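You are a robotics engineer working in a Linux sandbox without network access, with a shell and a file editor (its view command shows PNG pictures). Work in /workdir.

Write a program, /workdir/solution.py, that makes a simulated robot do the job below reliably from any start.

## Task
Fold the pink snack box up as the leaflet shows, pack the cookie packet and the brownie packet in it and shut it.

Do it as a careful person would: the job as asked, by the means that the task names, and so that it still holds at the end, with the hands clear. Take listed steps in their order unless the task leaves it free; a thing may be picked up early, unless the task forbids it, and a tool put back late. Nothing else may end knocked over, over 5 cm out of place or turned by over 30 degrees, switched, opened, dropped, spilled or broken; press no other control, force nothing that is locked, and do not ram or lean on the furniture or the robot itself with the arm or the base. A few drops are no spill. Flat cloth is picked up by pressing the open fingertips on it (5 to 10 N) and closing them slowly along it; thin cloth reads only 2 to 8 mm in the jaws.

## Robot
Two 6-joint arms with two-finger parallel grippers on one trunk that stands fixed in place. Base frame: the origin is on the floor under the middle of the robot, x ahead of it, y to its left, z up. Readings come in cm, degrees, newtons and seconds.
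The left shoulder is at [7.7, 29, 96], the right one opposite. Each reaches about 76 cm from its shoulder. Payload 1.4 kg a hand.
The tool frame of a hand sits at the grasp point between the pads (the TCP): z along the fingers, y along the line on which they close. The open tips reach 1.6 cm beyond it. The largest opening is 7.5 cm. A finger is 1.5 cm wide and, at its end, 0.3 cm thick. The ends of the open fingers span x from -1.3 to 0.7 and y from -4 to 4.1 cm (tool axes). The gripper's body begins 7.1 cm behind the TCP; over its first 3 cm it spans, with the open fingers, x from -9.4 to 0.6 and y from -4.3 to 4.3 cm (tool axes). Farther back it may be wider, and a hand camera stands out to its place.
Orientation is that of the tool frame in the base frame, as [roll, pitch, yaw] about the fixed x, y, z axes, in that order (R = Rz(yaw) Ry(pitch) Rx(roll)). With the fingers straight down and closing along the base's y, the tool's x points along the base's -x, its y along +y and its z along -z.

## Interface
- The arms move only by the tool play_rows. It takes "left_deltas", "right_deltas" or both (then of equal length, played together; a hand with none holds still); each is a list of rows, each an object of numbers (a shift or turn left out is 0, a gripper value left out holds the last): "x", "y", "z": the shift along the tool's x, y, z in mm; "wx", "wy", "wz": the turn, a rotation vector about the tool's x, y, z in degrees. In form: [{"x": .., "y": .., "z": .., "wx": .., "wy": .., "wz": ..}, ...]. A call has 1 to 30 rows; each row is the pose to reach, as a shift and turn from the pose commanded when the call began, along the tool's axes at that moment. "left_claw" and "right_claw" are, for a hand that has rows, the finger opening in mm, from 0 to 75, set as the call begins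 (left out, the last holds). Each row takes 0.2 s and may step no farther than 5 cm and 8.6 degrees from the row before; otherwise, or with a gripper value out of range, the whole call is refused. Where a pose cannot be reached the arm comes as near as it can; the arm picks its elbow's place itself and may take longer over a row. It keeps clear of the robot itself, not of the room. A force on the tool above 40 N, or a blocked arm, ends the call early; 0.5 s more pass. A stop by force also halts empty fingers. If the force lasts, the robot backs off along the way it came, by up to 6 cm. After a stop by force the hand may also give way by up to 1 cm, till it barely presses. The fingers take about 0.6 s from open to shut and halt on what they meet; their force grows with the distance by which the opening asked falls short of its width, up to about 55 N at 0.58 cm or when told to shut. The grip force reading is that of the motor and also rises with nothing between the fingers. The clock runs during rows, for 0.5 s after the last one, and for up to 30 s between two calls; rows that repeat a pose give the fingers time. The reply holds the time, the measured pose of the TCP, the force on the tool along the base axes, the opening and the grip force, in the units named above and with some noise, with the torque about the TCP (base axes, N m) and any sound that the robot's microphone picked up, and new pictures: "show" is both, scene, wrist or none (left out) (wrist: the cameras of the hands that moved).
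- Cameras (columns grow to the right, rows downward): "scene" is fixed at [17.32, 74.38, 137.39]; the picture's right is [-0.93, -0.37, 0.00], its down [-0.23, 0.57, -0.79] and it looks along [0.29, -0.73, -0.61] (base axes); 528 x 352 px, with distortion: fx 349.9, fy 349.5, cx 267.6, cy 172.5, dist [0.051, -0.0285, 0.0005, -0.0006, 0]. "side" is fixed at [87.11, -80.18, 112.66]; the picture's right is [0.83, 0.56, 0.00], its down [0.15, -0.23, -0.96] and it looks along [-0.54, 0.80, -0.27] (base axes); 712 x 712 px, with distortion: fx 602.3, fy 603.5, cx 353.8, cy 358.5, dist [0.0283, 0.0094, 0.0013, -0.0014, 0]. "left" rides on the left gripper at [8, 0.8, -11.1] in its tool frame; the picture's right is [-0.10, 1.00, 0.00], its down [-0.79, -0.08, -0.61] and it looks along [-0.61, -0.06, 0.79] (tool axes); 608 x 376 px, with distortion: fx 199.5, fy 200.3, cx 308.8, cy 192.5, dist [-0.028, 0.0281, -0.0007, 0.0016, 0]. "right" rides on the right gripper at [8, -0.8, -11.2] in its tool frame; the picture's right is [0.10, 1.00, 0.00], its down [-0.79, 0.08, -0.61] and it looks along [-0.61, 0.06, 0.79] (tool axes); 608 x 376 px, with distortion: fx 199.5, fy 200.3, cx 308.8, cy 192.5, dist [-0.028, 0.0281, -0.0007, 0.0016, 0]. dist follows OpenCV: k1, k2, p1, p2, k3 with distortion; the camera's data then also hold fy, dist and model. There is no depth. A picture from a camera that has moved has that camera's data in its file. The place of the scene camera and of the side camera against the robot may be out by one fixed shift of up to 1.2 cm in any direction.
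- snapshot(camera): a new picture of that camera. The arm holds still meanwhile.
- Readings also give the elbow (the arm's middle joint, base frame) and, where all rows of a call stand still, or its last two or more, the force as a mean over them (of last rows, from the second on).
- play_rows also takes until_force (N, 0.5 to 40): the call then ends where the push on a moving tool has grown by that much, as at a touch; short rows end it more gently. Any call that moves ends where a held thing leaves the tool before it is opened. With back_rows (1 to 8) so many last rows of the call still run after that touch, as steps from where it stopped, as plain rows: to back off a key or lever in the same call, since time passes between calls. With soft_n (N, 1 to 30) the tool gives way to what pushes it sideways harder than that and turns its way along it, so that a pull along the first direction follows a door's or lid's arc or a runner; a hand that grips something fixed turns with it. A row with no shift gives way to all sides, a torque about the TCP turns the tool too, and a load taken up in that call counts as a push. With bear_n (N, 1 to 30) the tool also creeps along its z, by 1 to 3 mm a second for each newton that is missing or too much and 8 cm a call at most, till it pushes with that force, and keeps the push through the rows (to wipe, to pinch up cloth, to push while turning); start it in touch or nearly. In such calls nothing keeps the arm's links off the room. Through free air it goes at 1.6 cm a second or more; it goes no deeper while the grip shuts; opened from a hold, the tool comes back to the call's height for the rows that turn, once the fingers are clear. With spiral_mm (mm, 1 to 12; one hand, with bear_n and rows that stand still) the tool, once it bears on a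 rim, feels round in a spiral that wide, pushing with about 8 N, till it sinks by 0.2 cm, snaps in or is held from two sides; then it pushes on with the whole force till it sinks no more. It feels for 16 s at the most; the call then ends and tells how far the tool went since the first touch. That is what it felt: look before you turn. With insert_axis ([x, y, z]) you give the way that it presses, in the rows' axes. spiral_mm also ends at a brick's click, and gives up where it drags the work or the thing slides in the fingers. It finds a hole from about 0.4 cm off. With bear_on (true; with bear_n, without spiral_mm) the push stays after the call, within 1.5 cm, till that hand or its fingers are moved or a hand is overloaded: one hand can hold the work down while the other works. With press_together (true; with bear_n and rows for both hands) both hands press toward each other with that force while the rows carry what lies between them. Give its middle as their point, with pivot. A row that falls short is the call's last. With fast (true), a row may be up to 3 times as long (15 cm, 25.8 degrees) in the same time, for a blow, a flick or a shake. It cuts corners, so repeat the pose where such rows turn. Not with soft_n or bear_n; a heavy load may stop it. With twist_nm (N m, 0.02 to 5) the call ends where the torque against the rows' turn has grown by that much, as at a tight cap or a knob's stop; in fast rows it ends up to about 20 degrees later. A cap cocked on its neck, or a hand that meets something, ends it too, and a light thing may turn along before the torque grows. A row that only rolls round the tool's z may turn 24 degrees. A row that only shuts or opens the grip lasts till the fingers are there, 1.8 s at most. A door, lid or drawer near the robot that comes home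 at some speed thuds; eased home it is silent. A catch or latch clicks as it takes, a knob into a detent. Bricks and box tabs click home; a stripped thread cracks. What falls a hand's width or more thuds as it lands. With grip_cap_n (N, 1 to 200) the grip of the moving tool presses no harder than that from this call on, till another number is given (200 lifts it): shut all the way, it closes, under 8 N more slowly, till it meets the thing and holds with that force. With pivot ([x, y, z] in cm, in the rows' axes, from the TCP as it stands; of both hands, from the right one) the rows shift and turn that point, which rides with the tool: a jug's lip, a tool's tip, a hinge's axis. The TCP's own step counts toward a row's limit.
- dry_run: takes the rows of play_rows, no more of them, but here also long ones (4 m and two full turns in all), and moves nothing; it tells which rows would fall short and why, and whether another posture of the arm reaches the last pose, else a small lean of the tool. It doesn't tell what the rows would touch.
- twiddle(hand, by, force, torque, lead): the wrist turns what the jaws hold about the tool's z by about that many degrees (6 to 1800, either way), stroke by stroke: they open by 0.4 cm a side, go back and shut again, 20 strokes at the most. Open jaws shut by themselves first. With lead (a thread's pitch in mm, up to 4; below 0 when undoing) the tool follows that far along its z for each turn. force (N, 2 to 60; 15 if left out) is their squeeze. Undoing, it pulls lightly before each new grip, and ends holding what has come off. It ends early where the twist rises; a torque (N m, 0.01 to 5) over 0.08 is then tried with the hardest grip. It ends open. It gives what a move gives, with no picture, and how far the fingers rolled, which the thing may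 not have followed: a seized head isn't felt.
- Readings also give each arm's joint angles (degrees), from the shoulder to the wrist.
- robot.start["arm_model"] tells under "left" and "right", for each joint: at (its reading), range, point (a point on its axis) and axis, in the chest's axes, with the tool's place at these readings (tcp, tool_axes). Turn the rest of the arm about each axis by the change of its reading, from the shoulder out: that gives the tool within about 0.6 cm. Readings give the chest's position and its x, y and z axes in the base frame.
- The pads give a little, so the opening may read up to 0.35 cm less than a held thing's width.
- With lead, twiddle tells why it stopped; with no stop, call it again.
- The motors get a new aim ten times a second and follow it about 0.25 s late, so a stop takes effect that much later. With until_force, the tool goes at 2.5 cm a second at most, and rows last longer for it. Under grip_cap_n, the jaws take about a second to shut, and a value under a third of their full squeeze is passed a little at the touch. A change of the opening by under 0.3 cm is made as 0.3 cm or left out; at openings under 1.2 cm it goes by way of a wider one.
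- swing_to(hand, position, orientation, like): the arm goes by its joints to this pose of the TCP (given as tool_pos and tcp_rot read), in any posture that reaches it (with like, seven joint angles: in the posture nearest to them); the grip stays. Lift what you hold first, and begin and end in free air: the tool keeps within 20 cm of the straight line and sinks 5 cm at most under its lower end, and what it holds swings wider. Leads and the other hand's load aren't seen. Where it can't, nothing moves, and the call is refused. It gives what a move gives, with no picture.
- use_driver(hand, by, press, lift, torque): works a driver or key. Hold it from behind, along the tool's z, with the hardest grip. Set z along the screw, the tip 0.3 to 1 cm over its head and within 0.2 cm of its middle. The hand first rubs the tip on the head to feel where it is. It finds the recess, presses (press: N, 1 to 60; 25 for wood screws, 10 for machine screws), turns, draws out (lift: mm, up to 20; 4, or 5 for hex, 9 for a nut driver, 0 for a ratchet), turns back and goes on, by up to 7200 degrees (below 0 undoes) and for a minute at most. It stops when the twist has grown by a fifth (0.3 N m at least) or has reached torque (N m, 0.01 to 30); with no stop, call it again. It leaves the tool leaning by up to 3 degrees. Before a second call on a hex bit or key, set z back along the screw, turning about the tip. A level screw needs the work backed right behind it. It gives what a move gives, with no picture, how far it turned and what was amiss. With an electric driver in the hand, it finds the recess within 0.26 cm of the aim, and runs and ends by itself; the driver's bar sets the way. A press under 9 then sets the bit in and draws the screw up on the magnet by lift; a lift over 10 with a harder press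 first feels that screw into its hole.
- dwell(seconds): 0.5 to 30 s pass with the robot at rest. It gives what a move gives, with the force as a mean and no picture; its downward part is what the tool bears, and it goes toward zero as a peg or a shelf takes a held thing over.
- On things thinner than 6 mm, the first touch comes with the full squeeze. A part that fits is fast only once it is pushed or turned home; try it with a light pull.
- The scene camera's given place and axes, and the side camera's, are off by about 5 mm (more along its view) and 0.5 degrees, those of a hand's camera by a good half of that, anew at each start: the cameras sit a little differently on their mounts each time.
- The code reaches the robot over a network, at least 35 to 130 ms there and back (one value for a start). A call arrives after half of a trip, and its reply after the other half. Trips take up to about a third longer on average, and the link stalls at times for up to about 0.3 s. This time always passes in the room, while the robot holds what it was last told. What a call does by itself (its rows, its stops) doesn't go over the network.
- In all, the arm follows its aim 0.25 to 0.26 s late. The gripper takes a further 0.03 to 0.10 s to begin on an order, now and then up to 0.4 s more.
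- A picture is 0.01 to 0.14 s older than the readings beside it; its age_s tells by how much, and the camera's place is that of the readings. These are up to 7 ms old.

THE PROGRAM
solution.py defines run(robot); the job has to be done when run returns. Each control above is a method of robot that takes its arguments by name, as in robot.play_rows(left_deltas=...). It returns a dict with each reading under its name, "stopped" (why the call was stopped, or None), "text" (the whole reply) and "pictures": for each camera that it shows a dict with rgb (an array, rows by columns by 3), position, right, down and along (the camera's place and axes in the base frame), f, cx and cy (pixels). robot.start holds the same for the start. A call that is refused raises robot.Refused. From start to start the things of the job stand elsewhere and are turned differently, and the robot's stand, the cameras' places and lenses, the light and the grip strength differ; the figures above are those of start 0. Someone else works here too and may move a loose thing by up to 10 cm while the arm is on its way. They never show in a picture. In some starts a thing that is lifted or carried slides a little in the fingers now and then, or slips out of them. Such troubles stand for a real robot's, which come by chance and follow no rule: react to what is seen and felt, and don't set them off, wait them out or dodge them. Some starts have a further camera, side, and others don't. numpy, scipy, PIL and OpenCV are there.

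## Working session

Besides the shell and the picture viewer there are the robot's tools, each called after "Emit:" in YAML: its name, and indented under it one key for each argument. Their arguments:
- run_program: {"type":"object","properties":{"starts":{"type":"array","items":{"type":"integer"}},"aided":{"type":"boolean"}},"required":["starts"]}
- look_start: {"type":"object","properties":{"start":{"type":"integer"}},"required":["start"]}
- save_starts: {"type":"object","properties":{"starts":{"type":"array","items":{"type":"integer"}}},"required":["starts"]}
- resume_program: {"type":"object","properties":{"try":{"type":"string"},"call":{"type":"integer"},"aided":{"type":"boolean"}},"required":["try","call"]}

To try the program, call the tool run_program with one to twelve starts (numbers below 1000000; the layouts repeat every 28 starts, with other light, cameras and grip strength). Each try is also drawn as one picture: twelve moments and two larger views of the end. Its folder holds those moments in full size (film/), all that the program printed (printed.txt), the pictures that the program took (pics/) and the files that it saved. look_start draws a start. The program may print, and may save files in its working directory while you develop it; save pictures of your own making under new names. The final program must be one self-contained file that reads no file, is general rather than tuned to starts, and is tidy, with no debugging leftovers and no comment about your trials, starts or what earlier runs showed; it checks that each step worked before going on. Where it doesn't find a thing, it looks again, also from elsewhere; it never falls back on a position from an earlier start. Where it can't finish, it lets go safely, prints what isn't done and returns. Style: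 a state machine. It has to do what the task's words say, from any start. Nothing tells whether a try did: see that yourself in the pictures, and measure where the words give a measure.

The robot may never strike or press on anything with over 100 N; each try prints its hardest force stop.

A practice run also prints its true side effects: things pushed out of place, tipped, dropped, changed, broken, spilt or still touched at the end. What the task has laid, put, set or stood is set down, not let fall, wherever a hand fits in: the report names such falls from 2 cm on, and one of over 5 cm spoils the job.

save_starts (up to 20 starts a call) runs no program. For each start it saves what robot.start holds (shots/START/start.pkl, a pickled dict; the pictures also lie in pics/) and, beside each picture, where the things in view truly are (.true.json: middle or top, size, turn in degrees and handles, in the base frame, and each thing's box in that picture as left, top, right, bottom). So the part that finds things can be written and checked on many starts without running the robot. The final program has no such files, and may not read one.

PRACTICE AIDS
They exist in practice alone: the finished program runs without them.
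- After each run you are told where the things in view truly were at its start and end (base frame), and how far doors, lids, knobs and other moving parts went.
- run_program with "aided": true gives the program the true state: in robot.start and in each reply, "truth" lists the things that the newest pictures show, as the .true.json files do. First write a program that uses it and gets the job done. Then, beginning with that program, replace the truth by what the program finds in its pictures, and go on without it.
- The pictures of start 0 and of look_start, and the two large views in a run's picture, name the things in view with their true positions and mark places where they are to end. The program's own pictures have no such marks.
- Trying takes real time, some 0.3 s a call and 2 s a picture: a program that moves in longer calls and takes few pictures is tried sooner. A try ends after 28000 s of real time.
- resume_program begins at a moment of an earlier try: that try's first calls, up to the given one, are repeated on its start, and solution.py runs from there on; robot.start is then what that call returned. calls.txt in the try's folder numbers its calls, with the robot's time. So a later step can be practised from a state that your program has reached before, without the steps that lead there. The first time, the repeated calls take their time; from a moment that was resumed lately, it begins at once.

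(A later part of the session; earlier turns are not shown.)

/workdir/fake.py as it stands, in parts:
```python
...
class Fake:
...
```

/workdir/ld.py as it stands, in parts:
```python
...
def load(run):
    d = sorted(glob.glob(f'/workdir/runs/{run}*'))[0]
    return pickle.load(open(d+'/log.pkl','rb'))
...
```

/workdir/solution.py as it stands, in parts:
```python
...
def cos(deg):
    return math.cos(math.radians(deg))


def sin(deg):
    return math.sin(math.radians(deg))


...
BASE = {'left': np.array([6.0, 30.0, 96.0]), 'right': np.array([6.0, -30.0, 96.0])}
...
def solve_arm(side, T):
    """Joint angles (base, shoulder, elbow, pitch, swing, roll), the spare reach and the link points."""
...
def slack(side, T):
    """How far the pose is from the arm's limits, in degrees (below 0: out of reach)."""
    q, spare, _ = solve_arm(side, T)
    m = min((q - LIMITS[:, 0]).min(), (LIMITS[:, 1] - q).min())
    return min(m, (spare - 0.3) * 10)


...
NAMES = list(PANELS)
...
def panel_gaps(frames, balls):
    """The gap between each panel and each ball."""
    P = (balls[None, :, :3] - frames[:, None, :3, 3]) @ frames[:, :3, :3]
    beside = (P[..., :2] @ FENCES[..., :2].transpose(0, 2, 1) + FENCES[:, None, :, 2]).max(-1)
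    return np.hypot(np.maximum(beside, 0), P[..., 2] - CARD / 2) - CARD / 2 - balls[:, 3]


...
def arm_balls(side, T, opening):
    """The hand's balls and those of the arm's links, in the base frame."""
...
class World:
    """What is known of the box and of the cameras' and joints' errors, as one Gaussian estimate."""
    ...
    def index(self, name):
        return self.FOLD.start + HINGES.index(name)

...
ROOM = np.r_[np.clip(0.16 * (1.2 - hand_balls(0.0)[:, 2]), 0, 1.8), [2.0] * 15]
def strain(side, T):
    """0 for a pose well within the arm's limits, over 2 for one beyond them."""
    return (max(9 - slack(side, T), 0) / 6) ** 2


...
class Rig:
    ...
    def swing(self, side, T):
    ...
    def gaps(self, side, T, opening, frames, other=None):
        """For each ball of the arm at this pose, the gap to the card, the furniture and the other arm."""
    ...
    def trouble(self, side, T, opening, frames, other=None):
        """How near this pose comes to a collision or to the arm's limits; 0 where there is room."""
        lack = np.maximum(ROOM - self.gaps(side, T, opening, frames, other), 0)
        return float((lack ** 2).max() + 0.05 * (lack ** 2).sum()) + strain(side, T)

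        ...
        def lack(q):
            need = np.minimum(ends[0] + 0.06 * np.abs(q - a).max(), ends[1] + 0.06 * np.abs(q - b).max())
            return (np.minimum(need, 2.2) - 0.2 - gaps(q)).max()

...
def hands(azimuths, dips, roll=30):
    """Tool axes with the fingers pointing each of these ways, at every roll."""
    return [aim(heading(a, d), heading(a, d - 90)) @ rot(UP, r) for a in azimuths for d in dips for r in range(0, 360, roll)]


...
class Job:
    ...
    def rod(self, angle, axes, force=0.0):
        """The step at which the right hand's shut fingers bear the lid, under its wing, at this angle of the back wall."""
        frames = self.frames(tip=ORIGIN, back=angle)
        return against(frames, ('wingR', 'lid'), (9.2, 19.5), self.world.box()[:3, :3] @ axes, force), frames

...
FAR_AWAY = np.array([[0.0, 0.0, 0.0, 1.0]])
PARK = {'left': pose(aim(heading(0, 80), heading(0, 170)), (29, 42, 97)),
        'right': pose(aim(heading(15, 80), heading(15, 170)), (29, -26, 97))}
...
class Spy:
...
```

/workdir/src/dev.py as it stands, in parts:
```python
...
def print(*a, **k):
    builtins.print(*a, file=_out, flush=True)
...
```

```bash
cd /workdir; cat src/job.py
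```

```text
# ---------------------------------------------------------------- choosing poses
ORIGIN = np.zeros(3)
OUTLINE_POINTS = RIM_POINT[(RIM_JOINED < 0) & ~RIM_SLOT][::3]
CREASE = 0.85    # N cm that a centimetre of crease resists with


def heading(azimuth, dip):
    return np.array([cos(dip) * cos(azimuth), cos(dip) * sin(azimuth), -sin(dip)])


def hands(azimuths, dips, roll=30):
    """Tool axes with the fingers pointing each of these ways, at every roll."""
    return [aim(heading(a, d), heading(a, d - 90)) @ rot(UP, r) for a in azimuths for d in dips for r in range(0, 360, roll)]


def placed(point, R, at=TIP, force=ORIGIN):
    """The step with these axes that has this point of the tool at that point."""
    return Step(pose(R, point - R @ at), force, at)


def lowest(R):
    """The part of the shut fingertips that meets a level surface first."""
    x, y = np.clip(-R[2, :2] / 0.15, -1, 1)
    return np.array([0.75 * x - 0.05, 0.3 * y, 1.6])


def against(frames, names, point, R, force=0.0):
    """The step at which shut fingers, their tips behind this point of the blank, just touch these panels' outside."""
    ks = [NAMES.index(n) for n in names]
    F = frames[ks[0]]
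    step = placed(apply(F, (*point, 0)), R, force=F[:3, 2] * force)
    balls = hand_balls(0.0)[:FINGER_BALLS]
    P = apply(inv(F) @ step.T, balls[:, :3])
    beside = np.maximum((P[:, :2] @ FENCES[ks, :, :2].transpose(0, 2, 1) + FENCES[ks, None, :, 2]).max(-1).min(0), 0)
    over = beside < balls[:, 3]
    return step.moved(-F[:3, 2] * (P[over, 2] + np.sqrt(balls[over, 3] ** 2 - beside[over] ** 2)).max())


def between(keys, values, at):
    """The tool axes at this place between the keys."""
    k = np.interp(at, keys, np.arange(len(keys)))
    i = min(int(k), len(keys) - 2)
    return blend(pose(values[i]), pose(values[i + 1]), k - i)[:3, :3]


def span(a, b, size):
    return np.linspace(a, b, max(2, math.ceil(abs(b - a) / size) + 1))


# ---------------------------------------------------------------- the job
class Job:
    def __init__(self, robot):
        self.rig = Rig(robot)
        self.world = self.rig.world
        self.grips = {}

    def step(self, point, R, at=TIP, force=ORIGIN):
        """A step given in the box's frame."""
        B = self.world.box()
        return placed(apply(B, point), B[:3, :3] @ R, np.asarray(at, float), B[:3, :3] @ force)

    def imagine(self, place=None, tip=None, **angles):
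        """The estimate as it would be with the box placed, tipped or folded otherwise."""
        x = self.world.x.copy()
        if place is not None:
            x[World.PLACE] = place
        if tip is not None:
            x[World.TIP] = tip
        for name, angle in angles.items():
            x[self.world.index(name)] = angle
        return x

    def frames(self, **changes):
        return self.world.frames(self.imagine(**changes))

    def choose(self, side, options, other=None):
        """Of options (cost, poses, result) the result with the least cost and trouble, and that sum."""
        other = self.rig.arms[OTHER[side]].balls() if other is None else other
        bounded = [(cost + max(strain(side, T) for T, _, _ in poses), cost, poses, result) for cost, poses, result in options]
        best, least = None, np.inf
        for bound, cost, poses, result in sorted(bounded, key=lambda option: option[0]):
            if bound >= least:
                break
            worst = 0.0
            for T, opening, frames in poses:
                worst = max(worst, self.rig.trouble(side, T, opening, frames, other))
                if cost + worst >= least:
                    break
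            else:
                best, least = result, cost + worst
        return best, least

    def smoothest(self, side, stages):
        """Of each stage's options (cost, pose, result) one, so that the arm has room and turns little between them."""
        other, total, chains, last = self.rig.arms[OTHER[side]].balls(), None, None, None
        for opening, frames, options in stages:
            options = sorted(options, key=lambda option: option[0] + strain(side, option[1]))[:220]
            costs = np.array([cost + self.rig.trouble(side, T, opening, frames, other) for cost, T, _ in options])
            q = np.array([solve_arm(side, T)[0] for _, T, _ in options]) * (1, 1, 1, 1, 1, 0.7)
            if last is None:
                total, chains = costs, [[result] for _, _, result in options]
            else:
                ways = total[:, None] + (cdist(last, q) / 70) ** 2
                total, chains = costs + ways.min(0), [chains[i] + [o[2]] for i, o in zip(ways.argmin(0), options)]
            last = q
        print('smoothest', side, round(total.min(), 2), [tuple(np.round(np.r_[R[:, 2], R[:, 0]] * 10).astype(int).tolist()) for R in chains[total.argmin()]])  #D
        return chains[total.argmin()]

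    def look(self, *cameras):
        fit, views = self.rig.look(*cameras)
        report(self.rig, fit, views)  #D
        return fit

    # ------------------------------------------------------------ holding
    def press(self, side, step, force):
        """Hold the card down with the shut fingertips."""
        self.rig.travel(side, step.moved(2.5 * UP), 0)
        self.rig.move({side: step.moved(0.8 * UP)}, speed=5)
        self.rig.settle(side, 0.25)
        self.rig.touch(side, step)
        self.rig.move({side: self.rig.arms[side].goal.pushing(-force * UP)})
        brief(self.rig, side, 'press')  #D

    def unpress(self, side):
        free = self.rig.arms[side].goal.pushing(ORIGIN)
        self.rig.move({side: [free, free.moved(2.5 * UP)]}, speed=6)

    def shut_on(self, side, name):
        """Shut the fingers on this panel; tells whether they have it."""
        self.rig.move({}, claws={side: 0}, rest=2)
        brief(self.rig, side, 'shut')  #D
        if self.rig.arms[side].opening > 0.1:
            self.grips[side] = name
        return side in self.grips

    def grip_pose(self, side):
        return inv(self.world.frames()[NAMES.index(self.grips[side])]) @ self.rig.arms[side].pose()

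    def carry(self, side, states, speed=5.0, turn=25.0):
        """Take the panel that this hand grips through these states of the box."""
        k, G = NAMES.index(self.grips[side]), self.grip_pose(side)
        self.rig.move({side: [Step(self.world.frames(x)[k] @ G, at=ORIGIN) for x in states]}, speed, turn)
        self.world.x[World.PLACE.start:] = states[-1][World.PLACE.start:]
        brief(self.rig, side, 'carried')  #D

    def let_go(self, side, opening=2.5):
        self.rig.move({}, claws={side: opening})
        self.rig.move({side: self.rig.arms[side].goal.back(5.5)}, speed=6)
        self.grips.pop(side, None)

    # ------------------------------------------------------------ the first grip
    def begin(self):
        dev_begin(self.rig)  #D
        t = truth_of(self.rig.robot.start) if not REAL else {k: v for e in self.rig.robot.log for k, v in truth_of(e).items()}  #D
        self.snacks = [(np.array(t[n + ' packet']['centre'][:2]), t[n + ' packet']['yaw']) for n in ('cookie', 'brownie')]  #D
        self.rig.things = np.array([[*(c + d * np.array([-sin(a), cos(a)])), 76.3, 3.0] for c, a in self.snacks for d in (-3, 0, 3)])
        a, b = (complex(*c) for c, _ in self.snacks)
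        self.board = (a + b) / 2, (a - b) / abs(a - b)
        xs = apply(self.world.box(), OUTLINE_POINTS)[:, 0]
        self.depth = xs.min(), xs.max()
        return 'lift_ear'

    def park(self, *sides):
        for side in sides:
            if np.linalg.norm(self.rig.arms[side].goal.T[:3, 3] - PARK[side][:3, 3]) > 1:
                self.rig.travel(side, PARK[side])

    def ear_step(self, ear, axes, angle, inside=0.0, below=0.0, force=ORIGIN):
        """The step with the outer finger's face at the end of this ear; the force is along and across the ear."""
        s = SIGN[ear[-1]]
        along, across = np.array([s * cos(angle), 0, sin(angle)]), np.array([-s * sin(angle), 0, cos(angle)])
        point = (s * 8.5, -8.3, 0) + 5.7 * along - (s * inside, 0, below)
        at = (lowest(axes)[0], np.sign(axes[0, 1] * s) * EAR_OPENING / 2, 1.6)
        return self.step(point, axes, at, -force[0] * along + force[1] * across)

    def plan_ear(self):
        """The ear, the hand and its axes, and the other hand's press, with which the first fold is easiest."""
        plans, flat = [], self.world.frames()
        for ear, side in itertools.product(('ear_fL', 'ear_fR'), BASE):
            s, options = SIGN[ear[-1]], []
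            for tilt, camera in itertools.product((0, -10, 10, -20, 20, -30, 30), (-1, 1)):
                axes = rot((0, s, 0), 7) @ aim((0, sin(tilt), -cos(tilt)), (0, camera, 0))
                steps = [self.ear_step(ear, axes, a, below=b) for a, b in ((0, -0.2), (100, 1.5), (100, -2))]
                options.append(((tilt / 30) ** 2, [(p.T, EAR_OPENING, flat) for p in steps], (axes, steps)))
            (axes, steps), cost = self.choose(side, options, FAR_AWAY)
            plans.append((cost + 0.6 * (ear != 'ear_fL') + 0.3 * (side == 'right'), ear, side, axes, steps))
        best, least = None, np.inf
        for cost, ear, side, axes, steps in sorted(plans, key=lambda plan: plan[0]):
            if cost >= least:
                break
            holder, options = OTHER[side], []
            for u, v in itertools.product((2, 5.5), (0, 4.5)):
                point = apply(self.world.box(), (-SIGN[ear[-1]] * u, v - 8.3, CARD))
                way = math.degrees(math.atan2(*(point - BASE[holder])[1::-1]))
                for R in hands((way - 40, way, way + 40), (78, 68, 58, 48), 45):
                    step = placed(point, R, lowest(R))
                    options.append((((1 + R[2, 2]) / 0.3) ** 2 + 0.04 * v + 0.02 * u, [(step.T, 0, flat)], (step, v)))
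            (step, v), more = self.choose(holder, options, np.vstack([arm_balls(side, p.T, EAR_OPENING) for p in steps]))
            if cost + more < least:
                best, least = (ear, side, axes, step, 10 + 0.8 * v), cost + more
        print('plan_ear', best[:2], round(least, 2), best[2][:, 2], 'holder', apply(inv(self.world.box()) @ best[3].T, TIP), best[3].T[:3, 2])  #D
        return best

    def lift_ear(self):
        """One hand holds the blank down. The other lifts an ear by friction on its end and bends it up as a handle."""
        rig = self.rig
        ear, side, axes, hold, force = self.plan_ear()
        at = functools.partial(self.ear_step, ear, axes)
        self.park(OTHER[side])
        rig.travel(side, at(0, -0.5, -7), EAR_OPENING)
        self.press(OTHER[side], hold, force)
        rig.move({side: at(0, -0.5, -2.5)}, speed=6)
        self.world.loosen(0.2, 0.7)
        self.look(side)
        rig.move({side: at(0, -0.5, -0.9)}, speed=3)
        rig.settle(side)
        low = rig.touch(side, at(0, -0.5))
        brief(rig, side, f'touch {low:.2f}')  #D
        rig.move({side: [at(0, 0, low, (2.0, -1.5)), at(0, 0, low, (3.5, -0.5))]}, speed=2, rest=2)
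        brief(rig, side, 'push')  #D
        rig.move({side: [at(a, 0, low, (3.5 - a / 40, min(0.9, a / 14))) for a in range(3, 52, 4)]}, speed=2, rest=0)
        brief(rig, side, 'lift')  #D
        rig.move({side: [at(a, 0, low + min(a - 51, 30) / 18, (0, 0.7)) for a in range(56, 107, 5)]}, speed=3, rest=10)
        brief(rig, side, 'stand')  #D
        rig.move({side: [at(a, 0, 1.5) for a in (85, 70, 55)] + [at(50, -0.8, 0), at(50, -0.8, -5)]}, speed=7)
        self.unpress(OTHER[side])
        self.world.expect(8.0, **{ear: 55})
        self.world.loosen(0.3, 1.5)
        self.look(side)
        self.park(OTHER[side])
        return 'place_blank'

    # ------------------------------------------------------------ moving the blank
    def crowding(self, places):
        """For each of these places, how far the card would reach into the snack board or out of the room it came in."""
        F = (inv(self.world.box()) @ self.world.frames())[RIM_PANEL[::4]]
        P = np.einsum('nij,nj->ni', F[:, :3, :3], RIM_POINT[::4]) + F[:, :3, 3]
        P = P[P[:, 2] < 3.5] @ (1, 1j, 0)
        turn, middle = np.exp(1j * np.radians(places[:, 2:])), places[:, :2] @ (1, 1j)
        P = P * turn + middle[:, None]
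        Q = (P - self.board[0]) / self.board[1]
        board = np.maximum(np.abs(Q.real) - 8.5, np.abs(Q.imag) - 7).min(1)
        base = (OUTLINE[0] @ (1, 1j) * turn).real.min(1) + middle.real
        return np.maximum.reduce([1.2 - board, P.real.max(1) - self.depth[1] - 0.5, self.depth[0] - base, 0 * base])

    def way_to_work(self):
        """Places that lead from where the box lies to where both hands reach it best."""
        grid = lambda *axes: np.stack(np.meshgrid(*axes), -1).reshape(-1, 3).astype(float)
        now = self.world.x[World.PLACE]
        goals = grid(np.arange(30, 50), np.arange(6, 34), np.arange(-110, -79, 5))
        goals[:, 2] += 360 * np.round((now[2] - goals[:, 2]) / 360)
        wish = (((goals - (42, 6, 0)) / (4, 10, np.inf)) ** 2).sum(1) + (((goals[:, 2] + 95 + 180) % 360 - 180) / 12) ** 2
        goal = goals[(wish + 5 * self.crowding(goals)).argmin()]
        shifts, way = grid(np.arange(-12, 13), np.arange(-12, 13), [0]), []
        for s in span(0, 1, 1 / max(np.abs((goal - now) / (3, 3, 8)).max(), 1))[1:]:
            places = now + s * (goal - now) + shifts
            way.append(places[(np.linalg.norm(shifts, axis=1) + 4 * self.crowding(places)).argmin()])
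        return way

    def pinches(self, name, depths, places, leans):
        """Ways to take a panel by its faces, as tool poses in the panel's frame."""
        k = NAMES.index(name)
        out = cross(AXIS[k], UP) * -1
        for r, v, lean, camera in itertools.product(depths, places, leans, (-1, 1)):
            z = -cos(lean) * out - sin(lean) * np.abs(AXIS[k])
            yield pose(aim(z, camera * cross(UP, z)), PIVOT[k] + r * out + v * np.abs(AXIS[k])), r, v, lean

    def take(self, side, name, G):
        """Bring the open fingers round this panel and shut them."""
        rig = self.rig
        step = lambda: Step(self.world.frames()[NAMES.index(name)] @ G, at=ORIGIN)
        rig.travel(side, step().back(6), PINCH_OPENING)
        self.look(side)
        rig.move({side: step().back(3.5)}, speed=5)
        rig.settle(side, 0.2)
        rig.move({side: step()}, speed=4)
        brief(rig, side, 'round')  #D
        held = self.shut_on(side, name)
        self.world.loosen(0.4, 2)
        self.world.expect(5.0, **{name: self.world.angle(name)})
        self.look(side)
        return held

    def tipped(self, place, angle):
        """The blank tipped up about the front wall's free edge."""
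        rise = HALF_Y * sin(angle) + WALL * sin(angle + SAG)
        return self.imagine(place, (angle, 0, rise), front=-SAG, back=-1)

    def place_blank(self):
        """Drag the blank by its ear to the working place; take the ear so that it can also raise the front wall."""
        way = self.way_to_work()
        drag = [self.imagine(place) for place in way]
        ends = [(drag[:n], 4 + 6 * (1 - n / len(drag))) for n in sorted({math.ceil(len(drag) * s / 6) for s in range(1, 7)})]
        plans = []
        for ear, side in itertools.product(('ear_fL', 'ear_fR'), BASE):
            if self.world.angle(ear) < 35:
                continue
            k, options, now = NAMES.index(ear), [], self.world.frames()
            tasks = [(states, cost, 0) for states, cost in ends]
            if (ear, side) == ('ear_fL', 'left'):
                tasks += [(drag + [self.tipped(way[-1], 11), self.imagine(way[-1], front=a)], (80 - a) / 20, a) for a in (80, 70, 60, 50)]
            for (states, cost, wall), upright in itertools.product(tasks, (90, 70)):
                for x in states:
                    x[self.world.index(ear)] = upright
                frames = [self.world.frames(x) for x in states[::-1][:3] + states[:-3:2]]
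                for G, r, _, _ in self.pinches(ear, (3.6, 4.3), (-8.9,), range(-50, 31, 10)):
                    poses = [(F[k] @ G, 0.3, F) for F in frames] + [(now[k] @ G, PINCH_OPENING, now), (now[k] @ G @ pose(None, (0, 0, -6)), 0, now)]
                    options.append((cost + 0.2 * (r - 3.6) + (90 - upright) / 200, poses, (ear, side, G, upright, wall, min(len(states), len(way)))))
            plans.append(self.choose(side, options, FAR_AWAY))
        (ear, side, G, upright, self.wall, count), cost = min(plans, key=lambda plan: plan[1])
        print('place', ear, side, G[:3, 2], upright, self.wall, count, len(way), round(cost, 2), way[-1], self.crowding(np.array(way)).max().round(1))  #D
        self.park(OTHER[side])
        self.take(side, ear, G)
        self.carry(side, [self.imagine(**{ear: a}) for a in span(self.world.angle(ear), upright, 10)])
        self.carry(side, [self.imagine(place) for place in way[:count]], speed=7)
        self.world.loosen(0.5, 2)
        self.look(side)
        if self.wall:
            return 'raise_front'
        self.carry(side, [self.imagine(**{ear: a}) for a in span(upright, 62, 10)])
        self.let_go(side)
        self.world.expect(6.0, **{ear: 60})
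        self.world.loosen(0.5, 2)
        self.look(side)
        return 'lift_ear' if count == len(way) and self.world.angle('ear_fL') < 35 else 'place_blank'

    # ------------------------------------------------------------ front and back wall
    def rod(self, angle, axes, force=0.0):
        """The step at which the right hand's shut fingers bear the lid, under its wing, at this angle of the back wall."""
        frames = self.frames(tip=ORIGIN, back=angle)
        return against(frames, ('wingR', 'lid'), (9.2, 19.5), self.world.box()[:3, :3] @ axes, force), frames

    def rod_stage(self, angle, axes):
        steps = [(R, *self.rod(angle, R)) for R in axes]
        normal = np.array([0, -sin(angle), cos(angle)])
        return 0, steps[0][2], [((max(abs(R[:, 2] @ normal) - 0.35, 0) / 0.3) ** 2, step.T, R) for R, step, _ in steps]

    def raise_front(self):
        """Tip the blank so that the other hand can get under the lid, then turn the ear to raise the front wall."""
        rig, place = self.rig, self.world.x[World.PLACE].copy()
        self.rod_axes = self.smoothest('right', [self.rod_stage(a, ROD_AXES) for a in (PROP, 50)])[0]
        under = self.rod(PROP, self.rod_axes)[0]
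        aside = under.moved(self.world.box()[:3, :3] @ (5.5, 0, 0.5))
        rig.travel('right', aside.moved(3 * UP), 0)
        self.carry('left', [self.tipped(place, a) for a in (0, 7, 14)])
        self.world.expect(2.0, front=-SAG, back=-1)
        self.world.forget(World.TIP.start, 14, 2.0)
        self.world.forget(World.TIP.start + 2, self.world.x[World.TIP][2], 0.3)
        self.look('right')
        rig.move({'right': [aside, under]}, speed=5)
        brief(rig, 'right', 'under')  #D
        states = [self.tipped(place, 7)] + [self.imagine(place, ORIGIN, front=a, back=PROP) for a in span(0, self.wall, 8)]
        self.carry('left', states, turn=20)
        rig.take(rig.robot.dwell(seconds=10))
        rest = 0.55 * self.wall + 4
        self.carry('left', [self.imagine(front=a) for a in span(self.wall, rest, 8)])
        self.carry('left', [self.imagine(ear_fL=a) for a in span(self.world.angle('ear_fL'), 70, 8)])
        self.let_go('left')
        self.world.expect(6.0, front=rest, ear_fL=62, back=8)
        self.world.forget(World.TIP.start, 3, 3.0)
        self.world.forget(World.TIP.start + 2, 0.3, 0.3)
        self.world.loosen(0.7, 2.5)
        self.look('left')
        return 'raise_back'

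    def raise_back(self):
        """With the base held down, swing the lid well over the top so that the back wall stays up."""
        rig, options = self.rig, []
        for (u, v), top in itertools.product(((-3, 0), (-5, 1), (-3, -2)), (145, 135, 125)):
            frames = self.frames(tip=ORIGIN, back=top), self.frames(tip=ORIGIN, back=top - 15)
            for R in hands((20, 45, 70, 90), (60, 50, 40), 45):
                step = self.step((u, v, CARD), R, lowest(R))
                step = step.moved(-UP * (apply(step.T, step.at)[2] - self.world.x[World.TABLE] - CARD))
                options.append(((145 - top) / 20 + 0.15 * (R[2, 2] + 0.9) / 0.2 - 0.1 * v, [(step.T, 0, F) for F in frames], (step, top)))
        (step, top), cost = self.choose('left', options)
        print('back holder', top, round(cost, 2), apply(inv(self.world.box()) @ step.T, TIP), self.world.box()[:3, :3].T @ step.T[:3, 2])  #D
        self.press('left', step, 10)
        for i in range(World.TIP.start, World.TIP.stop):
            self.world.forget(i, 0, 0.01)
        self.world.expect(4.0, back=PROP)
        self.world.loosen(0.5, 2)
        self.look('left', 'right')
        keys = (PROP, 50, 90, top)
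        axes = self.smoothest('right', [self.rod_stage(a, ROD_AXES if a > PROP else [self.rod_axes]) for a in keys])
        at = lambda a, force=0.0: self.rod(a, between(keys, axes, a), force)[0]
        for a, b in ((PROP, 50), (50, 90), (90, top)):
            rig.move({'right': [at(c, 1.1) for c in span(a, b, 6)]}, speed=7, rest=1)
            brief(rig, 'right', f'rod {b}')  #D
        for hold in ((5, 10, 15, 30, 30) if VAR() % 2 else (30,)):
            rig.take(rig.robot.dwell(seconds=hold))
            brief(rig, 'right', f'held {hold}')  #D
            rig.move({'right': [at(c) for c in span(top, 60, 6)]}, speed=8)
            brief(rig, 'right', 'back')  #D
            if VAR() % 2:
                rig.move({'right': [at(c, 1.1) for c in span(60, top, 6)]}, speed=8)
        if VAR() % 2:
            rig.move({'right': [at(c) for c in span(top, 60, 6)]}, speed=8)
        rig.move({'right': at(60).moved(self.world.box()[:3, :3] @ (7, 0, 2))}, speed=8)
        self.unpress('left')
        self.world.expect(8.0, back=82)
        self.world.expect(2.0, lid=0)
        self.world.loosen(0.5, 2)
        self.look('left', 'right')
        return None


EAR_OPENING = 5.0
PINCH_OPENING = 2.6
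SAG = 4.0
PROP = 16.0
SIGN = {'R': 1, 'L': -1}
FAR_AWAY = np.array([[0.0, 0.0, 0.0, 1.0]])
PARK = {'left': pose(aim(heading(0, 80), heading(0, 170)), (29, 42, 97)),
        'right': pose(aim(heading(15, 80), heading(15, 170)), (29, -26, 97))}
ROD_AXES = hands((110, 130, 150, 170), (10, 25, 40, 55), 30)
```

```bash
cd /workdir; cat src/dev.py src/devv.py fake.py mk.sh
```

```text
import pickle, os, builtins, glob, json
from PIL import Image
np.set_printoptions(precision=2, suppress=True, linewidth=160)
REAL = 'runs' in os.getcwd()
_out = open('out.txt', 'w') if REAL else None
def print(*a, **k):
    builtins.print(*a, file=_out, flush=True)
TRUE = {'front wall':'front','back wall':'back','right front ear':'ear_fR','left front ear':'ear_fL','right back ear':'ear_bR','left back ear':'ear_bL','right outer wall':'outerR','left outer wall':'outerL','right wall top':'topR','left wall top':'topL','right inner wall':'innerR','left inner wall':'innerL','lid':'lid','right lid wing':'wingR','left lid wing':'wingL','tuck flap':'tuck'}
def truth_of(rep):
    out = {}
    for t in rep.get('truth') or []:
        n = t['name']
        out['box' if n == 'pink snack box' else TRUE.get(n[15:], n)] = t
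    return out
SHORT = lambda k: k.replace('ear_', 'e').replace('outer', 'o').replace('inner', 'i').replace('top', 't').replace('wing', 'w').replace('front', 'F').replace('back', 'B')
_last = {}
def tline(rep, full=False):
    t = truth_of(rep); b = t.get('box'); now = {SHORT(k): round(t[k]['now']) for k in HINGES if k in t}
    if b: now['box'] = f"{b['centre'][0]},{b['centre'][1]},{b['yaw']:.0f}" + (f",t{b['tilt']},z{b['centre'][2]}" if b['tilt'] else '')
    out = ' '.join(f'{k}={v}' for k, v in now.items() if (v != 0 if full else v != _last.get(k, 0)))
    _last.update(now); return out
class Spy:
    def __init__(s, robot): s.robot = robot; s.start = robot.start; s.log = [dict(robot.start, call='start', n=0)]; s.n = 0; s.rig = None
    def __getattr__(s, name):
        if name.startswith('__'): raise AttributeError(name)
        def f(**k):
            r = getattr(s.robot, name)(**k); s.n += 1
            e = dict(r, call=name, n=s.n, wall=time.time())
            if s.rig:
                e['cmd'] = {h: a.command.copy() for h, a in s.rig.arms.items()}; e['x'] = s.rig.world.x.copy(); e['P'] = s.rig.world.P.astype('f4') if name == 'snapshot' else None
                if name == 'snapshot': e['balls'] = s.rig.balls()
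            s.log.append(e)
            if r.get('stopped'): print(s.n, 'STOP', r['stopped'])
            for l in r['text'].split('\n'):
                if ('sound' in l or 'heard' in l or 'click' in l or 'thud' in l or 'short' in l) : print(s.n, '  >>', l[:150])
            return r
        return f
def brief(g, h, tag='', at=None):
    if not REAL: return
    a = g.arms[h]; B = g.world.box(); at = a.goal.at if at is None else at; f = lambda v, n: ','.join(f'{x:.{n}f}' for x in v)
    print(g.robot.n, tag, h[0], f(apply(inv(B) @ a.pose(), at), 1), 'F', f(B[:3, :3].T @ a.force(), 0), 'w', round(a.opening, 2), tline(g.reply))
def use_truth(g, spread=2.0):
    for k, t in truth_of(g.reply).items():
        if k in HINGES: g.world.expect(spread if abs(t['now']) > 0.5 else 0.3, **{k: t['now']})
def report(g, fit, views, tag=''):
    if not REAL: return
    W = g.world; t = truth_of(g.robot.log[-1]); b = t.get('box')
    for v in views: Image.fromarray(overlay(W, v, 1)).save(f'o{g.robot.n:03d}_{v.name}.jpg', quality=90)
    err = ' '.join(f"{SHORT(k)}={W.angle(k):.0f}" + (f"/{t[k]['now']:.0f}" if k in t else '') for k in HINGES if W.doubt(k) > 0.4 and (abs(W.angle(k) - t[k]['now']) > 2.5 if k in t else abs(W.angle(k)) > 3))
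    x = W.x[W.PLACE]
    print(g.robot.n, 'look', tag, '+'.join(v.name[0] for v in views), f"{fit['share']:.2f} n{fit['seen'].sum():.0f}", (f"d {x[0]-b['centre'][0]:.1f},{x[1]-b['centre'][1]:.1f},{(x[2]-b['yaw']+180)%360-180:.1f}" if b else f'{x}'), err)
def shot(g, *cams, tag=''):
    fit, views = g.look(*cams); report(g, fit, views, tag); return fit
def down(p, yaw=0, tilt=0, head=None):
    R = rot(UP, yaw) @ np.diag([-1.0, 1, -1]); a = math.radians(yaw if head is None else head)
    return pose(rot([math.sin(a), -math.cos(a), 0], tilt) @ R, p)
def dev_begin(g):
    W = g.world; b = truth_of(g.reply)['box']
    for i, v in zip(range(37, 40), (*b['centre'][:2], b['yaw'])): W.forget(i, v, 0.4)
    for h in BASE: g.swing(h, g.arms[h].pose())
    c = np.array(b['centre'])
    for h, sg in (('right', -1), ('left', 1)):
        hd = math.degrees(math.atan2(c[1]-sg*30, c[0]-6)); dist = math.hypot(c[1]-sg*30, c[0]-6); t0 = np.clip((dist-38)*2, 8, 45)
        if h == 'right': g.move({'left': down((28, 46, 97))}, speed=20)
        for k, (yaw, z, w) in enumerate(((0, 12, 7.5), (55, 9, 0), (-55, 9, 7.5))):
            T = down(c + (0, 0, z), hd+yaw, t0, hd); T[:3, 3] += -T[:3, 0]*[3, 3, 0]
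            while slack(h, T) < 5: T[:2, 3] -= (cos(hd), sin(hd))
            g.move({h: T}, speed=20, turn=40, claws={h: w}); g.look(h)
        if h == 'right': g.move({'right': down((30, -22, 95), 30, 10)}, speed=20, turn=40)
def start_no():
    return int(re.findall(r'start(\d+)', os.getcwd())[-1]) if REAL else int(os.environ.get('ST', 21))
import re
VAR = lambda: start_no() // 28
def key_of(rep): return f"{start_no()}_{rep['time']:.1f}_{rep['left_tool_pos'][0]:.1f}_{rep['right_tool_pos'][1]:.1f}"
def run(robot):
    s = Spy(robot); state = 'begin'
    if robot.start['time'] <= 1: job = Job(s)
    else:
        found = []
        for f in glob.glob(f'/workdir/runs/*start{start_no()}*/ck_*.key'):
            k = json.load(open(f)); found.append((abs(k['time'] - robot.start['time']) + sum(np.abs(np.subtract(k[n], robot.start[n])).sum() for n in ('left_tool_pos', 'right_tool_pos')), f))
        d, f = min(found); print('resume', f, round(d, 2))
        state, s.n, job = pickle.load(open(f[:-4] + '.pkl', 'rb')); job = thaw(job); job.rig.robot = s; job.rig.take(robot.start)
        state = RESUME_AS or state
    s.rig = g = job.rig
    try:
        count = 0
        while state and state != STOP_AT and count < 60:
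            state = getattr(job, state)(); count += 1
            if 'time' not in s.log[-1]: g.take(s.dwell(seconds=0.5))
            last = s.log[-1]; print(f"== {s.n} t{last['time']:.0f} ->", state, tline(last, True) if REAL else '')
            if REAL:
                g.robot = None; reply, g.reply = g.reply, None
                pickle.dump((state, s.n, freeze(job)), open(f'ck_{s.n:03d}_{state}.pkl', 'wb')); g.robot, g.reply = s, reply
                json.dump({'time': last['time'], **{n: list(map(float, last[n])) for n in ('left_tool_pos', 'right_tool_pos')}}, open(f'ck_{s.n:03d}_{state}.key', 'w'))
    except Exception:
        import traceback; print(traceback.format_exc())
    finally:
        if REAL: pickle.dump(s.log, open('log.pkl', 'wb'))
def freeze(o, memo=None):
    memo = {} if memo is None else memo
    if type(o).__name__ in ('Job', 'Rig', 'Arm', 'World', 'Step'):
        if id(o) not in memo:
            memo[id(o)] = d = {'__class': type(o).__name__}; d.update({k: freeze(v, memo) for k, v in o.__dict__.items()})
        return memo[id(o)]
    return {k: freeze(v, memo) for k, v in o.items()} if isinstance(o, dict) else o
def thaw(d, memo=None):
    memo = {} if memo is None else memo
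    if isinstance(d, dict) and '__class' in d:
        if id(d) not in memo:
            memo[id(d)] = o = object.__new__(globals()[d['__class']]); o.__dict__.update({k: thaw(v, memo) for k, v in d.items() if k != '__class'})
        return memo[id(d)]
    return {k: thaw(v, memo) for k, v in d.items()} if isinstance(d, dict) else d
STOP_AT = RESUME_AS = None
def overlay(W, view, scale=2, x=None):
    T = W.camera(view, x); fr = W.frames(x); im = cv2.resize(view.rgb, None, fx=scale, fy=scale, interpolation=cv2.INTER_CUBIC)
    X, panel, u, n, gap, w = W.rim(view, T, fr, (W.x if x is None else x)[W.FOLD])
    if len(X):
        d, found = W.seek(view, u, n, gap, np.full(len(u), 3.0))
        for a, g_, f, dd in zip(u, gap, found, d):
            cv2.circle(im, tuple(int(v) for v in (a+0.5)*scale), 2 if scale > 1 else 1, ((0,255,0) if g_ else (0,255,255)) if f and abs(dd) < 1.6 else ((255,0,0) if g_ else (255,160,0)), -1)
    return im
# kinematic stand-in: checks that a program runs and that its poses are reachable
import pickle, sys, json, numpy as np, os
os.environ.setdefault('ST', sys.argv[1])
import solution as S
from scipy.spatial.transform import Rotation
class Fake:
    def __init__(s,st):
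        s.start=pickle.load(open(f'shots/{st}/start.pkl','rb'))
        s.start['truth']=json.load(open(f'shots/{st}/pics/000_scene.true.json'))['things']
        s.r=dict(s.start); s.T={h:S.read_pose(s.r,h) for h in S.BASE}; s.t=0; s.n=0
        s.lens={h:S.inv(s.T[h])@S.View(h,s.r['pictures'][h]).given for h in S.BASE}
    def rep(s):
        for h,T in s.T.items(): s.r[h+'_tool_pos']=T[:3,3].tolist(); s.r[h+'_tcp_rot']=Rotation.from_matrix(T[:3,:3]).as_euler('xyz',degrees=True).tolist()
        s.r['time']=s.t; s.n+=1; return dict(s.r)
    def play_rows(s,**k):
        P={}
        for h in S.BASE:
            if h+'_deltas' in k:
                P[h]=[s.T[h]@S.pose(S.from_turn([r['wx'],r['wy'],r['wz']]),np.array([r['x'],r['y'],r['z']])/10) for r in k[h+'_deltas']]
                w=min(P[h],key=lambda T:S.slack(h,T))
                if S.slack(h,w)<2: print('call',s.n+1,h,'slack',round(S.slack(h,w),1),S.solve_arm(h,w)[0].round())
                s.T[h]=P[h][-1]; n=len(P[h])
            if h+'_claw' in k: s.r[h+'_gripper_width']=max(k[h+'_claw']/10, 0.2)
        g=99;lo=99;sh=99
        for i in range(n):
            a,b=(S.arm_balls(h,P[h][i] if h in P else s.T[h],s.r[h+'_gripper_width']) for h in S.BASE)
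            g=min(g,(np.linalg.norm(a[:,None,:3]-b[None,:,:3],axis=-1)-a[:,3:]-b[:,3]).min())
            c=np.vstack([a[48:-8],b[48:-8]]); lo=min(lo,(c[:,2]-c[:,3]-76).min())
            sh=min(sh,(np.hypot(np.maximum(c[:,0]-14,0),np.maximum(c[:,2]-89.5,0))-c[:,3]).min())
        if g<1 or lo<0.5 or sh<1.5: print('call',s.n+1,'arms gap %.1f table %.1f shelf %.1f'%(g,lo,sh))
        s.t+=0.2*n+0.6; return s.rep()
    def swing_to(s,hand,position,orientation):
        s.T[hand]=S.pose(Rotation.from_euler('xyz',orientation,degrees=True).as_matrix(),position); return s.rep()
    def snapshot(s,camera):
        p=dict(s.start['pictures'][camera]); p['rgb']=p['rgb']*0; s.t+=0.2
        if camera in S.BASE:
            C=s.T[camera]@s.lens[camera]; p.update(position=C[:3,3],right=C[:3,0],down=C[:3,1],along=C[:3,2])
        s.n+=1; return dict(pictures={camera:p},text='',stopped=None,truth=s.start['truth'])
    def dwell(s,seconds): s.t+=seconds; return s.rep()
S.Arm.give=lambda *a:0
S.Arm.lag=lambda *a:np.zeros(6)
def touch(self,side,step,way=None): self.move({side:step}); return 0.0
S.Rig.touch=touch
S.Rig.look=lambda g,*c,**k:({'share':1.0,'seen':np.full(17,30.),'agreed':np.full(17,30.)},[g.view(x) for x in c])
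f=Fake(int(sys.argv[1])%28); S.run(f); print('time',round(f.t),'calls',f.n)
#!/bin/bash
# mk.sh [STOP_AT [RESUME_AS]] ; extra experiment file in $X
cat src/kin.py src/model.py src/see.py src/arm.py src/job.py src/devv.py src/dev.py $X > solution.py
[ -n "$1" ] && echo "STOP_AT = '$1'" >> solution.py
[ -n "$2" ] && echo "RESUME_AS = '$2'" >> solution.py
python3 -m py_compile solution.py
```

View /workdir/start0/pics/000_side.png

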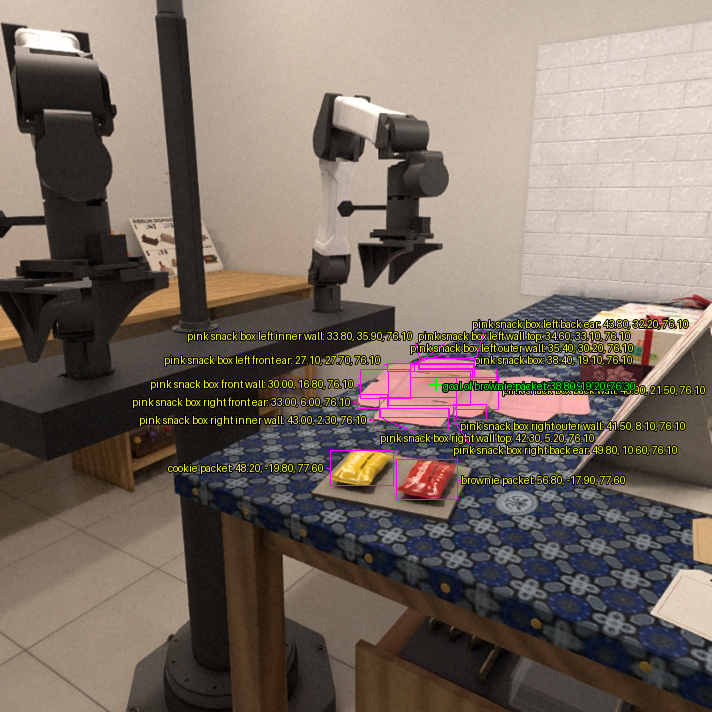

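```bash
cd /workdir; cat shots/25/pics/000_scene.true.json | python3 -c "
import json,sys
d=json.load(sys.stdin)
for t in d['things']: print({k:v for k,v in t.items() if k!='box'})
" | cut -c1-260; ls runs | tail -8
```

```text
{'name': 'pink snack box', 'centre': [45.2, 7.1, 76.1], 'size': [17.6, 12.3, 0.3], 'yaw': -106.0, 'tilt': 0, 'foot_top_z': [76.0, 76.3]}
{'name': 'cookie packet', 'centre': [60.1, -20.4, 77.6], 'size': [5.2, 10.0, 2.1], 'yaw': -130.0, 'tilt': 0, 'foot_top_z': [76.6, 78.7]}
{'name': 'pink snack box inside', 'top': [45.6, 7.0, 76.3], 'size': [13.2, 9.6], 'yaw': -106.0}
{'name': 'brownie packet', 'centre': [54.5, -27.2, 77.6], 'size': [5.2, 10.0, 2.1], 'yaw': -130.0, 'tilt': 0, 'foot_top_z': [76.6, 78.7]}
{'name': 'pink snack box front wall', 'centre': [36.8, 9.5, 76.1], 'moves': 'turns', 'axis': [0.27, 0.96, 0.0], 'pivot': [39.3, 8.8, 76.1], 'now': 0.0, 'shut_open': [90.0, 0.0]}
{'name': 'pink snack box right front ear', 'centre': [33.8, -1.3, 76.1], 'handles': [[33.6, -3.5, 76.1]], 'moves': 'turns', 'axis': [-0.96, 0.27, 0.0], 'pivot': [34.3, 1.4, 76.1], 'now': -0.0, 'shut_open': [90.0, 0.0]}
{'name': 'pink snack box left front ear', 'centre': [39.9, 20.3, 76.1], 'handles': [[40.9, 22.3, 76.1]], 'moves': 'turns', 'axis': [0.96, -0.27, 0.0], 'pivot': [39.0, 17.7, 76.1], 'now': -0.0, 'shut_open': [90.0, 0.0]}
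{'name': 'pink snack box right outer wall', 'centre': [42.1, -3.9, 76.1], 'moves': 'turns', 'axis': [-0.96, 0.27, 0.0], 'pivot': [42.8, -1.4, 76.1], 'now': 0.0, 'shut_open': [90.0, 0.0]}
{'name': 'pink snack box right wall top', 'centre': [41.2, -6.8, 76.1], 'moves': 'turns', 'axis': [-0.96, 0.27, 0.0], 'pivot': [41.3, -6.5, 76.1], 'now': 0.0, 'shut_open': [90.0, 0.0]}
{'name': 'pink snack box left outer wall', 'centre': [48.3, 18.2, 76.1], 'moves': 'turns', 'axis': [0.96, -0.27, 0.0], 'pivot': [47.6, 15.6, 76.1], 'now': 0.0, 'shut_open': [90.0, 0.0]}
{'name': 'pink snack box right inner wall', 'centre': [40.4, -9.6, 76.1], 'handles': [[39.9, -11.4, 76.1]], 'moves': 'turns', 'axis': [-0.96, 0.27, 0.0], 'pivot': [41.2, -7.1, 76.1], 'now': 0.0, 'shut_open': [90.0, 0.0]}
{'name': 'pink snack box left wall top', 'centre': [49.2, 21.1, 76.1], 'moves': 'turns', 'axis': [0.96, -0.27, 0.0], 'pivot': [49.1, 20.7, 76.1], 'now': 0.0, 'shut_open': [90.0, 0.0]}
{'name': 'pink snack box back wall', 'centre': [53.7, 4.7, 76.1], 'moves': 'turns', 'axis': [-0.27, -0.96, 0.0], 'pivot': [51.1, 5.5, 76.1], 'now': -0.0, 'shut_open': [90.0, 0.0]}
{'name': 'pink snack box left inner wall', 'centre': [50.0, 23.9, 76.1], 'handles': [[50.5, 25.6, 76.1]], 'moves': 'turns', 'axis': [0.96, -0.27, 0.0], 'pivot': [49.2, 21.4, 76.1], 'now': 0.0, 'shut_open': [90.0, 0.0]}
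{'name': 'pink snack box right back ear', 'centre': [50.5, -6.0, 76.1], 'handles': [[49.5, -8.1, 76.1]], 'moves': 'turns', 'axis': [-0.96, 0.27, 0.0], 'pivot': [51.4, -3.5, 76.1], 'now': 0.0, 'shut_open': [90.0, 0.0]}
{'name': 'pink snack box left back ear', 'centre': [56.6, 15.5, 76.1], 'handles': [[56.8, 17.8, 76.1]], 'moves': 'turns', 'axis': [0.96, -0.27, 0.0], 'pivot': [56.1, 12.9, 76.1], 'now': 0.0, 'shut_open': [90.0, 0.0]}
012_start109
012_start137
012_start165
012_start25
012_start53
012_start81
013_start0
013_start28
```

```bash
cd /workdir; sed -i 's/^f=Fake(int(sys.argv\[1\])%28); S.run(f); print(.*$/if __name__=="__main__":\n    f=Fake(int(sys.argv[1])%28); S.run(f); print("time",round(f.t),"calls",f.n)/' fake.py
cat > bench.py <<'E'
import sys, os
if len(sys.argv)<2: sys.argv.append('25')
from fake import *
from solution import *
def job_at(place, st=25, **ang):
    f=Fake(st); j=S.Job(S.Spy(f)); j.world.x[World.PLACE]=place
    for k,v in ang.items(): j.world.x[j.world.index(k)]=v
    for h in BASE: j.rig.swing(h, PARK[h])
    return j
def why(j, side, T, w, frames, other=FAR_AWAY):
    g=j.rig.gaps(side,T,w,frames,other); lack=np.maximum(ROOM-g,0); i=lack.argmax()
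    b=arm_balls(side,T,w); pg=panel_gaps(frames,b)[:,i]
    return f"tr {j.rig.trouble(side,T,w,frames,other):.2f} slack {slack(side,T):.0f} ball {i} gap {g[i]:.1f} ({NAMES[pg.argmin()]} {pg.min():.1f}, z {b[i,2]-b[i,3]-76:.1f}) q {solve_arm(side,T)[0].round()}"
E
cat > t2.py <<'E'
from bench import *
for place in ((42,10,-95),(42,24,-95),(36,22,-90)):
  j=job_at(place)
  for a in (16,20,50,90,130):
    ops=[]
    for R in hands((90,110,130,150,170,190),(10,20,30,40,50,60),20):
        st,fr=j.rod(a,R); n=np.array([0,-sin(a),cos(a)])
        if strain('right',st.T)>1: continue
        ops.append((j.rig.trouble('right',st.T,0,fr,FAR_AWAY)+(max(abs(R[:,2]@n)-.35,0)/.3)**2,R,st,fr))
    ops.sort(key=lambda o:o[0])
    for c,R,st,fr in ops[:2]: print(place,a,round(c,2),R[:,2],R[:,0],why(j,'right',st.T,0,fr))
E
python3 t2.py
```

```text
(42, 10, -95) 16 1.15 [-0.85  0.15 -0.5 ] [ 0.1  -0.9  -0.43] tr 0.82 slack 11 ball 71 gap 1.0 (innerR 4.0, z 1.0) q [ 14.  81.  41.  18. 139.  18.]
(42, 10, -95) 16 1.5 [-0.85  0.15 -0.5 ] [-0.09 -0.98 -0.15] tr 1.17 slack 9 ball 48 gap 0.4 (wingR 5.4, z 0.4) q [ 13.  83.  39.  19. 140.  37.]
(42, 10, -95) 20 0.5 [-0.93  0.16 -0.34] [-0.11 -0.98 -0.16] tr 0.49 slack 29 ball 38 gap 0.0 (wingR 0.0, z 3.7) q [ 12.  78.  54.  -3. 147.  46.]
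(42, 10, -95) 20 0.87 [-0.85  0.15 -0.5 ] [-0.09 -0.98 -0.15] tr 0.54 slack 10 ball 38 gap -0.0 (wingR -0.0, z 3.1) q [ 13.  81.  40.  20. 140.  37.]
(42, 10, -95) 50 0.24 [-0.97 -0.17 -0.17] [-0.02 -0.66  0.75] tr 0.24 slack 9 ball 11 gap 0.0 (wingR 0.0, z 9.7) q [ 12.  83.  38.  26. 168.  83.]
(42, 10, -95) 50 0.25 [-0.93 -0.16 -0.34] [-0.34 -0.06  0.94] tr 0.25 slack 9 ball 11 gap -0.0 (wingR -0.0, z 10.2) q [ 12.  77.  44.  41. 159. 109.]
(42, 10, -95) 90 0.09 [-0.97 -0.17 -0.17] [ 0.14 -0.98  0.17] tr 0.09 slack 12 ball 11 gap 0.2 (wingR 0.2, z 13.0) q [ 15.  55.  83.  -1. 166.  55.]
(42, 10, -95) 90 0.11 [-0.63 -0.11 -0.77] [ 0.47  0.73 -0.49] tr 0.11 slack 16 ball 34 gap -0.0 (wingR -0.0, z 15.6) q [  27.   39.   73.   50.  127. -102.]
(42, 10, -95) 130 0.0 [-0.93 -0.16 -0.34] [ 0.34  0.06 -0.94] tr 0.00 slack 25 ball 0 gap 0.3 (wingR 0.3, z 10.3) q [ 24.  27. 118.  -7. 153. -45.]
(42, 10, -95) 130 0.0 [-0.93 -0.16 -0.34] [ 0.38 -0.28 -0.88] tr 0.00 slack 25 ball 0 gap 0.2 (wingR 0.2, z 10.2) q [ 23.  30. 114.  -4. 153. -26.]
(42, 24, -95) 16 6.71 [-0.75  0.43 -0.5 ] [-0.22 -0.87 -0.43] tr 6.02 slack 12 ball 71 gap -0.1 (innerR 0.5, z -0.1) q [ 30.  84.  41.  -3. 112.  47.]
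(42, 24, -95) 16 7.85 [-0.81  0.47 -0.34] [-0.44 -0.88 -0.16] tr 7.72 slack 33 ball 48 gap -1.1 (wingR 5.0, z -1.1) q [ 29.  81.  57. -26. 115.  70.]
(42, 24, -95) 20 2.26 [-0.75  0.43 -0.5 ] [-0.22 -0.87 -0.43] tr 1.46 slack 12 ball 71 gap 0.8 (innerR 1.2, z 0.8) q [ 30.  83.  42.  -2. 112.  47.]
(42, 24, -95) 20 3.1 [-0.75  0.43 -0.5 ] [-0.42 -0.9  -0.15] tr 2.31 slack 15 ball 48 gap 0.1 (wingR 4.8, z 0.1) q [ 29.  83.  44.  -4. 112.  66.]
(42, 24, -95) 50 0.25 [-0.97  0.17 -0.17] [-0.2  -0.96  0.17] tr 0.25 slack 29 ball 35 gap -0.0 (wingR -0.0, z 9.6) q [ 26.  77.  56. -29. 138.  89.]
(42, 24, -95) 50 0.25 [-0.97  0.17 -0.17] [-0.14 -0.98 -0.17] tr 0.25 slack 32 ball 35 gap -0.0 (wingR -0.0, z 9.4) q [ 26.  76.  56. -27. 138.  69.]
(42, 24, -95) 90 0.09 [-0.97 -0.17 -0.17] [ 0.14 -0.98  0.17] tr 0.09 slack 24 ball 11 gap 0.2 (wingR 0.2, z 13.0) q [ 29.  65.  68. -19. 154.  79.]
(42, 24, -95) 90 0.11 [-0.75 -0.13 -0.64] [ 0.37  0.72 -0.59] tr 0.11 slack 31 ball 34 gap -0.0 (wingR -0.0, z 15.4) q [ 38.  53.  55.  39. 130. -85.]
(42, 24, -95) 130 0.0 [-0.75  0.13 -0.64] [ 0.37 -0.72 -0.59] tr 0.00 slack 65 ball 0 gap 0.1 (wingR 0.1, z 10.4) q [ 45.  38.  90.   6. 113.  20.]
(42, 24, -95) 130 0.0 [-0.93 -0.16 -0.34] [ 0.34  0.06 -0.94] tr 0.00 slack 38 ball 0 gap 0.3 (wingR 0.3, z 10.3) q [ 40.  40. 100. -18. 140. -26.]
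(36, 22, -90) 16 2.38 [-0.93  0.16 -0.34] [-0.11 -0.98 -0.16] tr 2.38 slack 20 ball 48 gap -0.0 (wingR 5.7, z -0.0) q [ 26.  82.  48.  -9. 139.  55.]
(36, 22, -90) 16 4.11 [-0.93  0.16 -0.34] [ 0.02 -0.88 -0.47] tr 4.11 slack 22 ball 71 gap -0.1 (innerR 3.2, z -0.1) q [ 27.  81.  50.  -9. 139.  36.]
(36, 22, -90) 20 0.5 [-0.93  0.16 -0.34] [-0.11 -0.98 -0.16] tr 0.49 slack 22 ball 38 gap 0.0 (wingR 0.0, z 3.7) q [ 27.  81.  50.  -9. 139.  55.]
(36, 22, -90) 20 0.9 [-0.93  0.16 -0.34] [ 0.02 -0.88 -0.47] tr 0.89 slack 24 ball 71 gap 0.9 (innerR 3.5, z 0.9) q [ 27.  79.  51.  -9. 138.  36.]
(36, 22, -90) 50 0.24 [-0.97 -0.17 -0.17] [-0.02 -0.66  0.75] tr 0.24 slack 9 ball 11 gap 0.0 (wingR 0.0, z 9.7) q [ 26.  81.  47.  -5. 161. 109.]
(36, 22, -90) 50 0.25 [-0.97  0.17 -0.17] [-0.2  -0.96  0.17] tr 0.25 slack 31 ball 35 gap -0.0 (wingR -0.0, z 9.6) q [ 27.  69.  74. -37. 142.  87.]
(36, 22, -90) 90 0.09 [-0.97 -0.17 -0.17] [ 0.14 -0.98  0.17] tr 0.09 slack 20 ball 11 gap 0.2 (wingR 0.2, z 13.0) q [ 30.  58.  82. -23. 158.  75.]
(36, 22, -90) 90 0.11 [-0.63 -0.11 -0.77] [ 0.47  0.73 -0.49] tr 0.11 slack 28 ball 34 gap -0.0 (wingR -0.0, z 15.6) q [ 42.  47.  60.  48. 123. -90.]
(36, 22, -90) 130 0.0 [-0.75  0.13 -0.64] [ 0.37 -0.72 -0.59] tr 0.00 slack 63 ball 0 gap 0.1 (wingR 0.1, z 10.4) q [ 47.  30. 104.   1. 115.  17.]
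(36, 22, -90) 130 0.0 [-0.93 -0.16 -0.34] [ 0.34  0.06 -0.94] tr 0.00 slack 35 ball 0 gap 0.3 (wingR 0.3, z 10.3) q [ 42.  33. 113. -21. 143. -29.]
```

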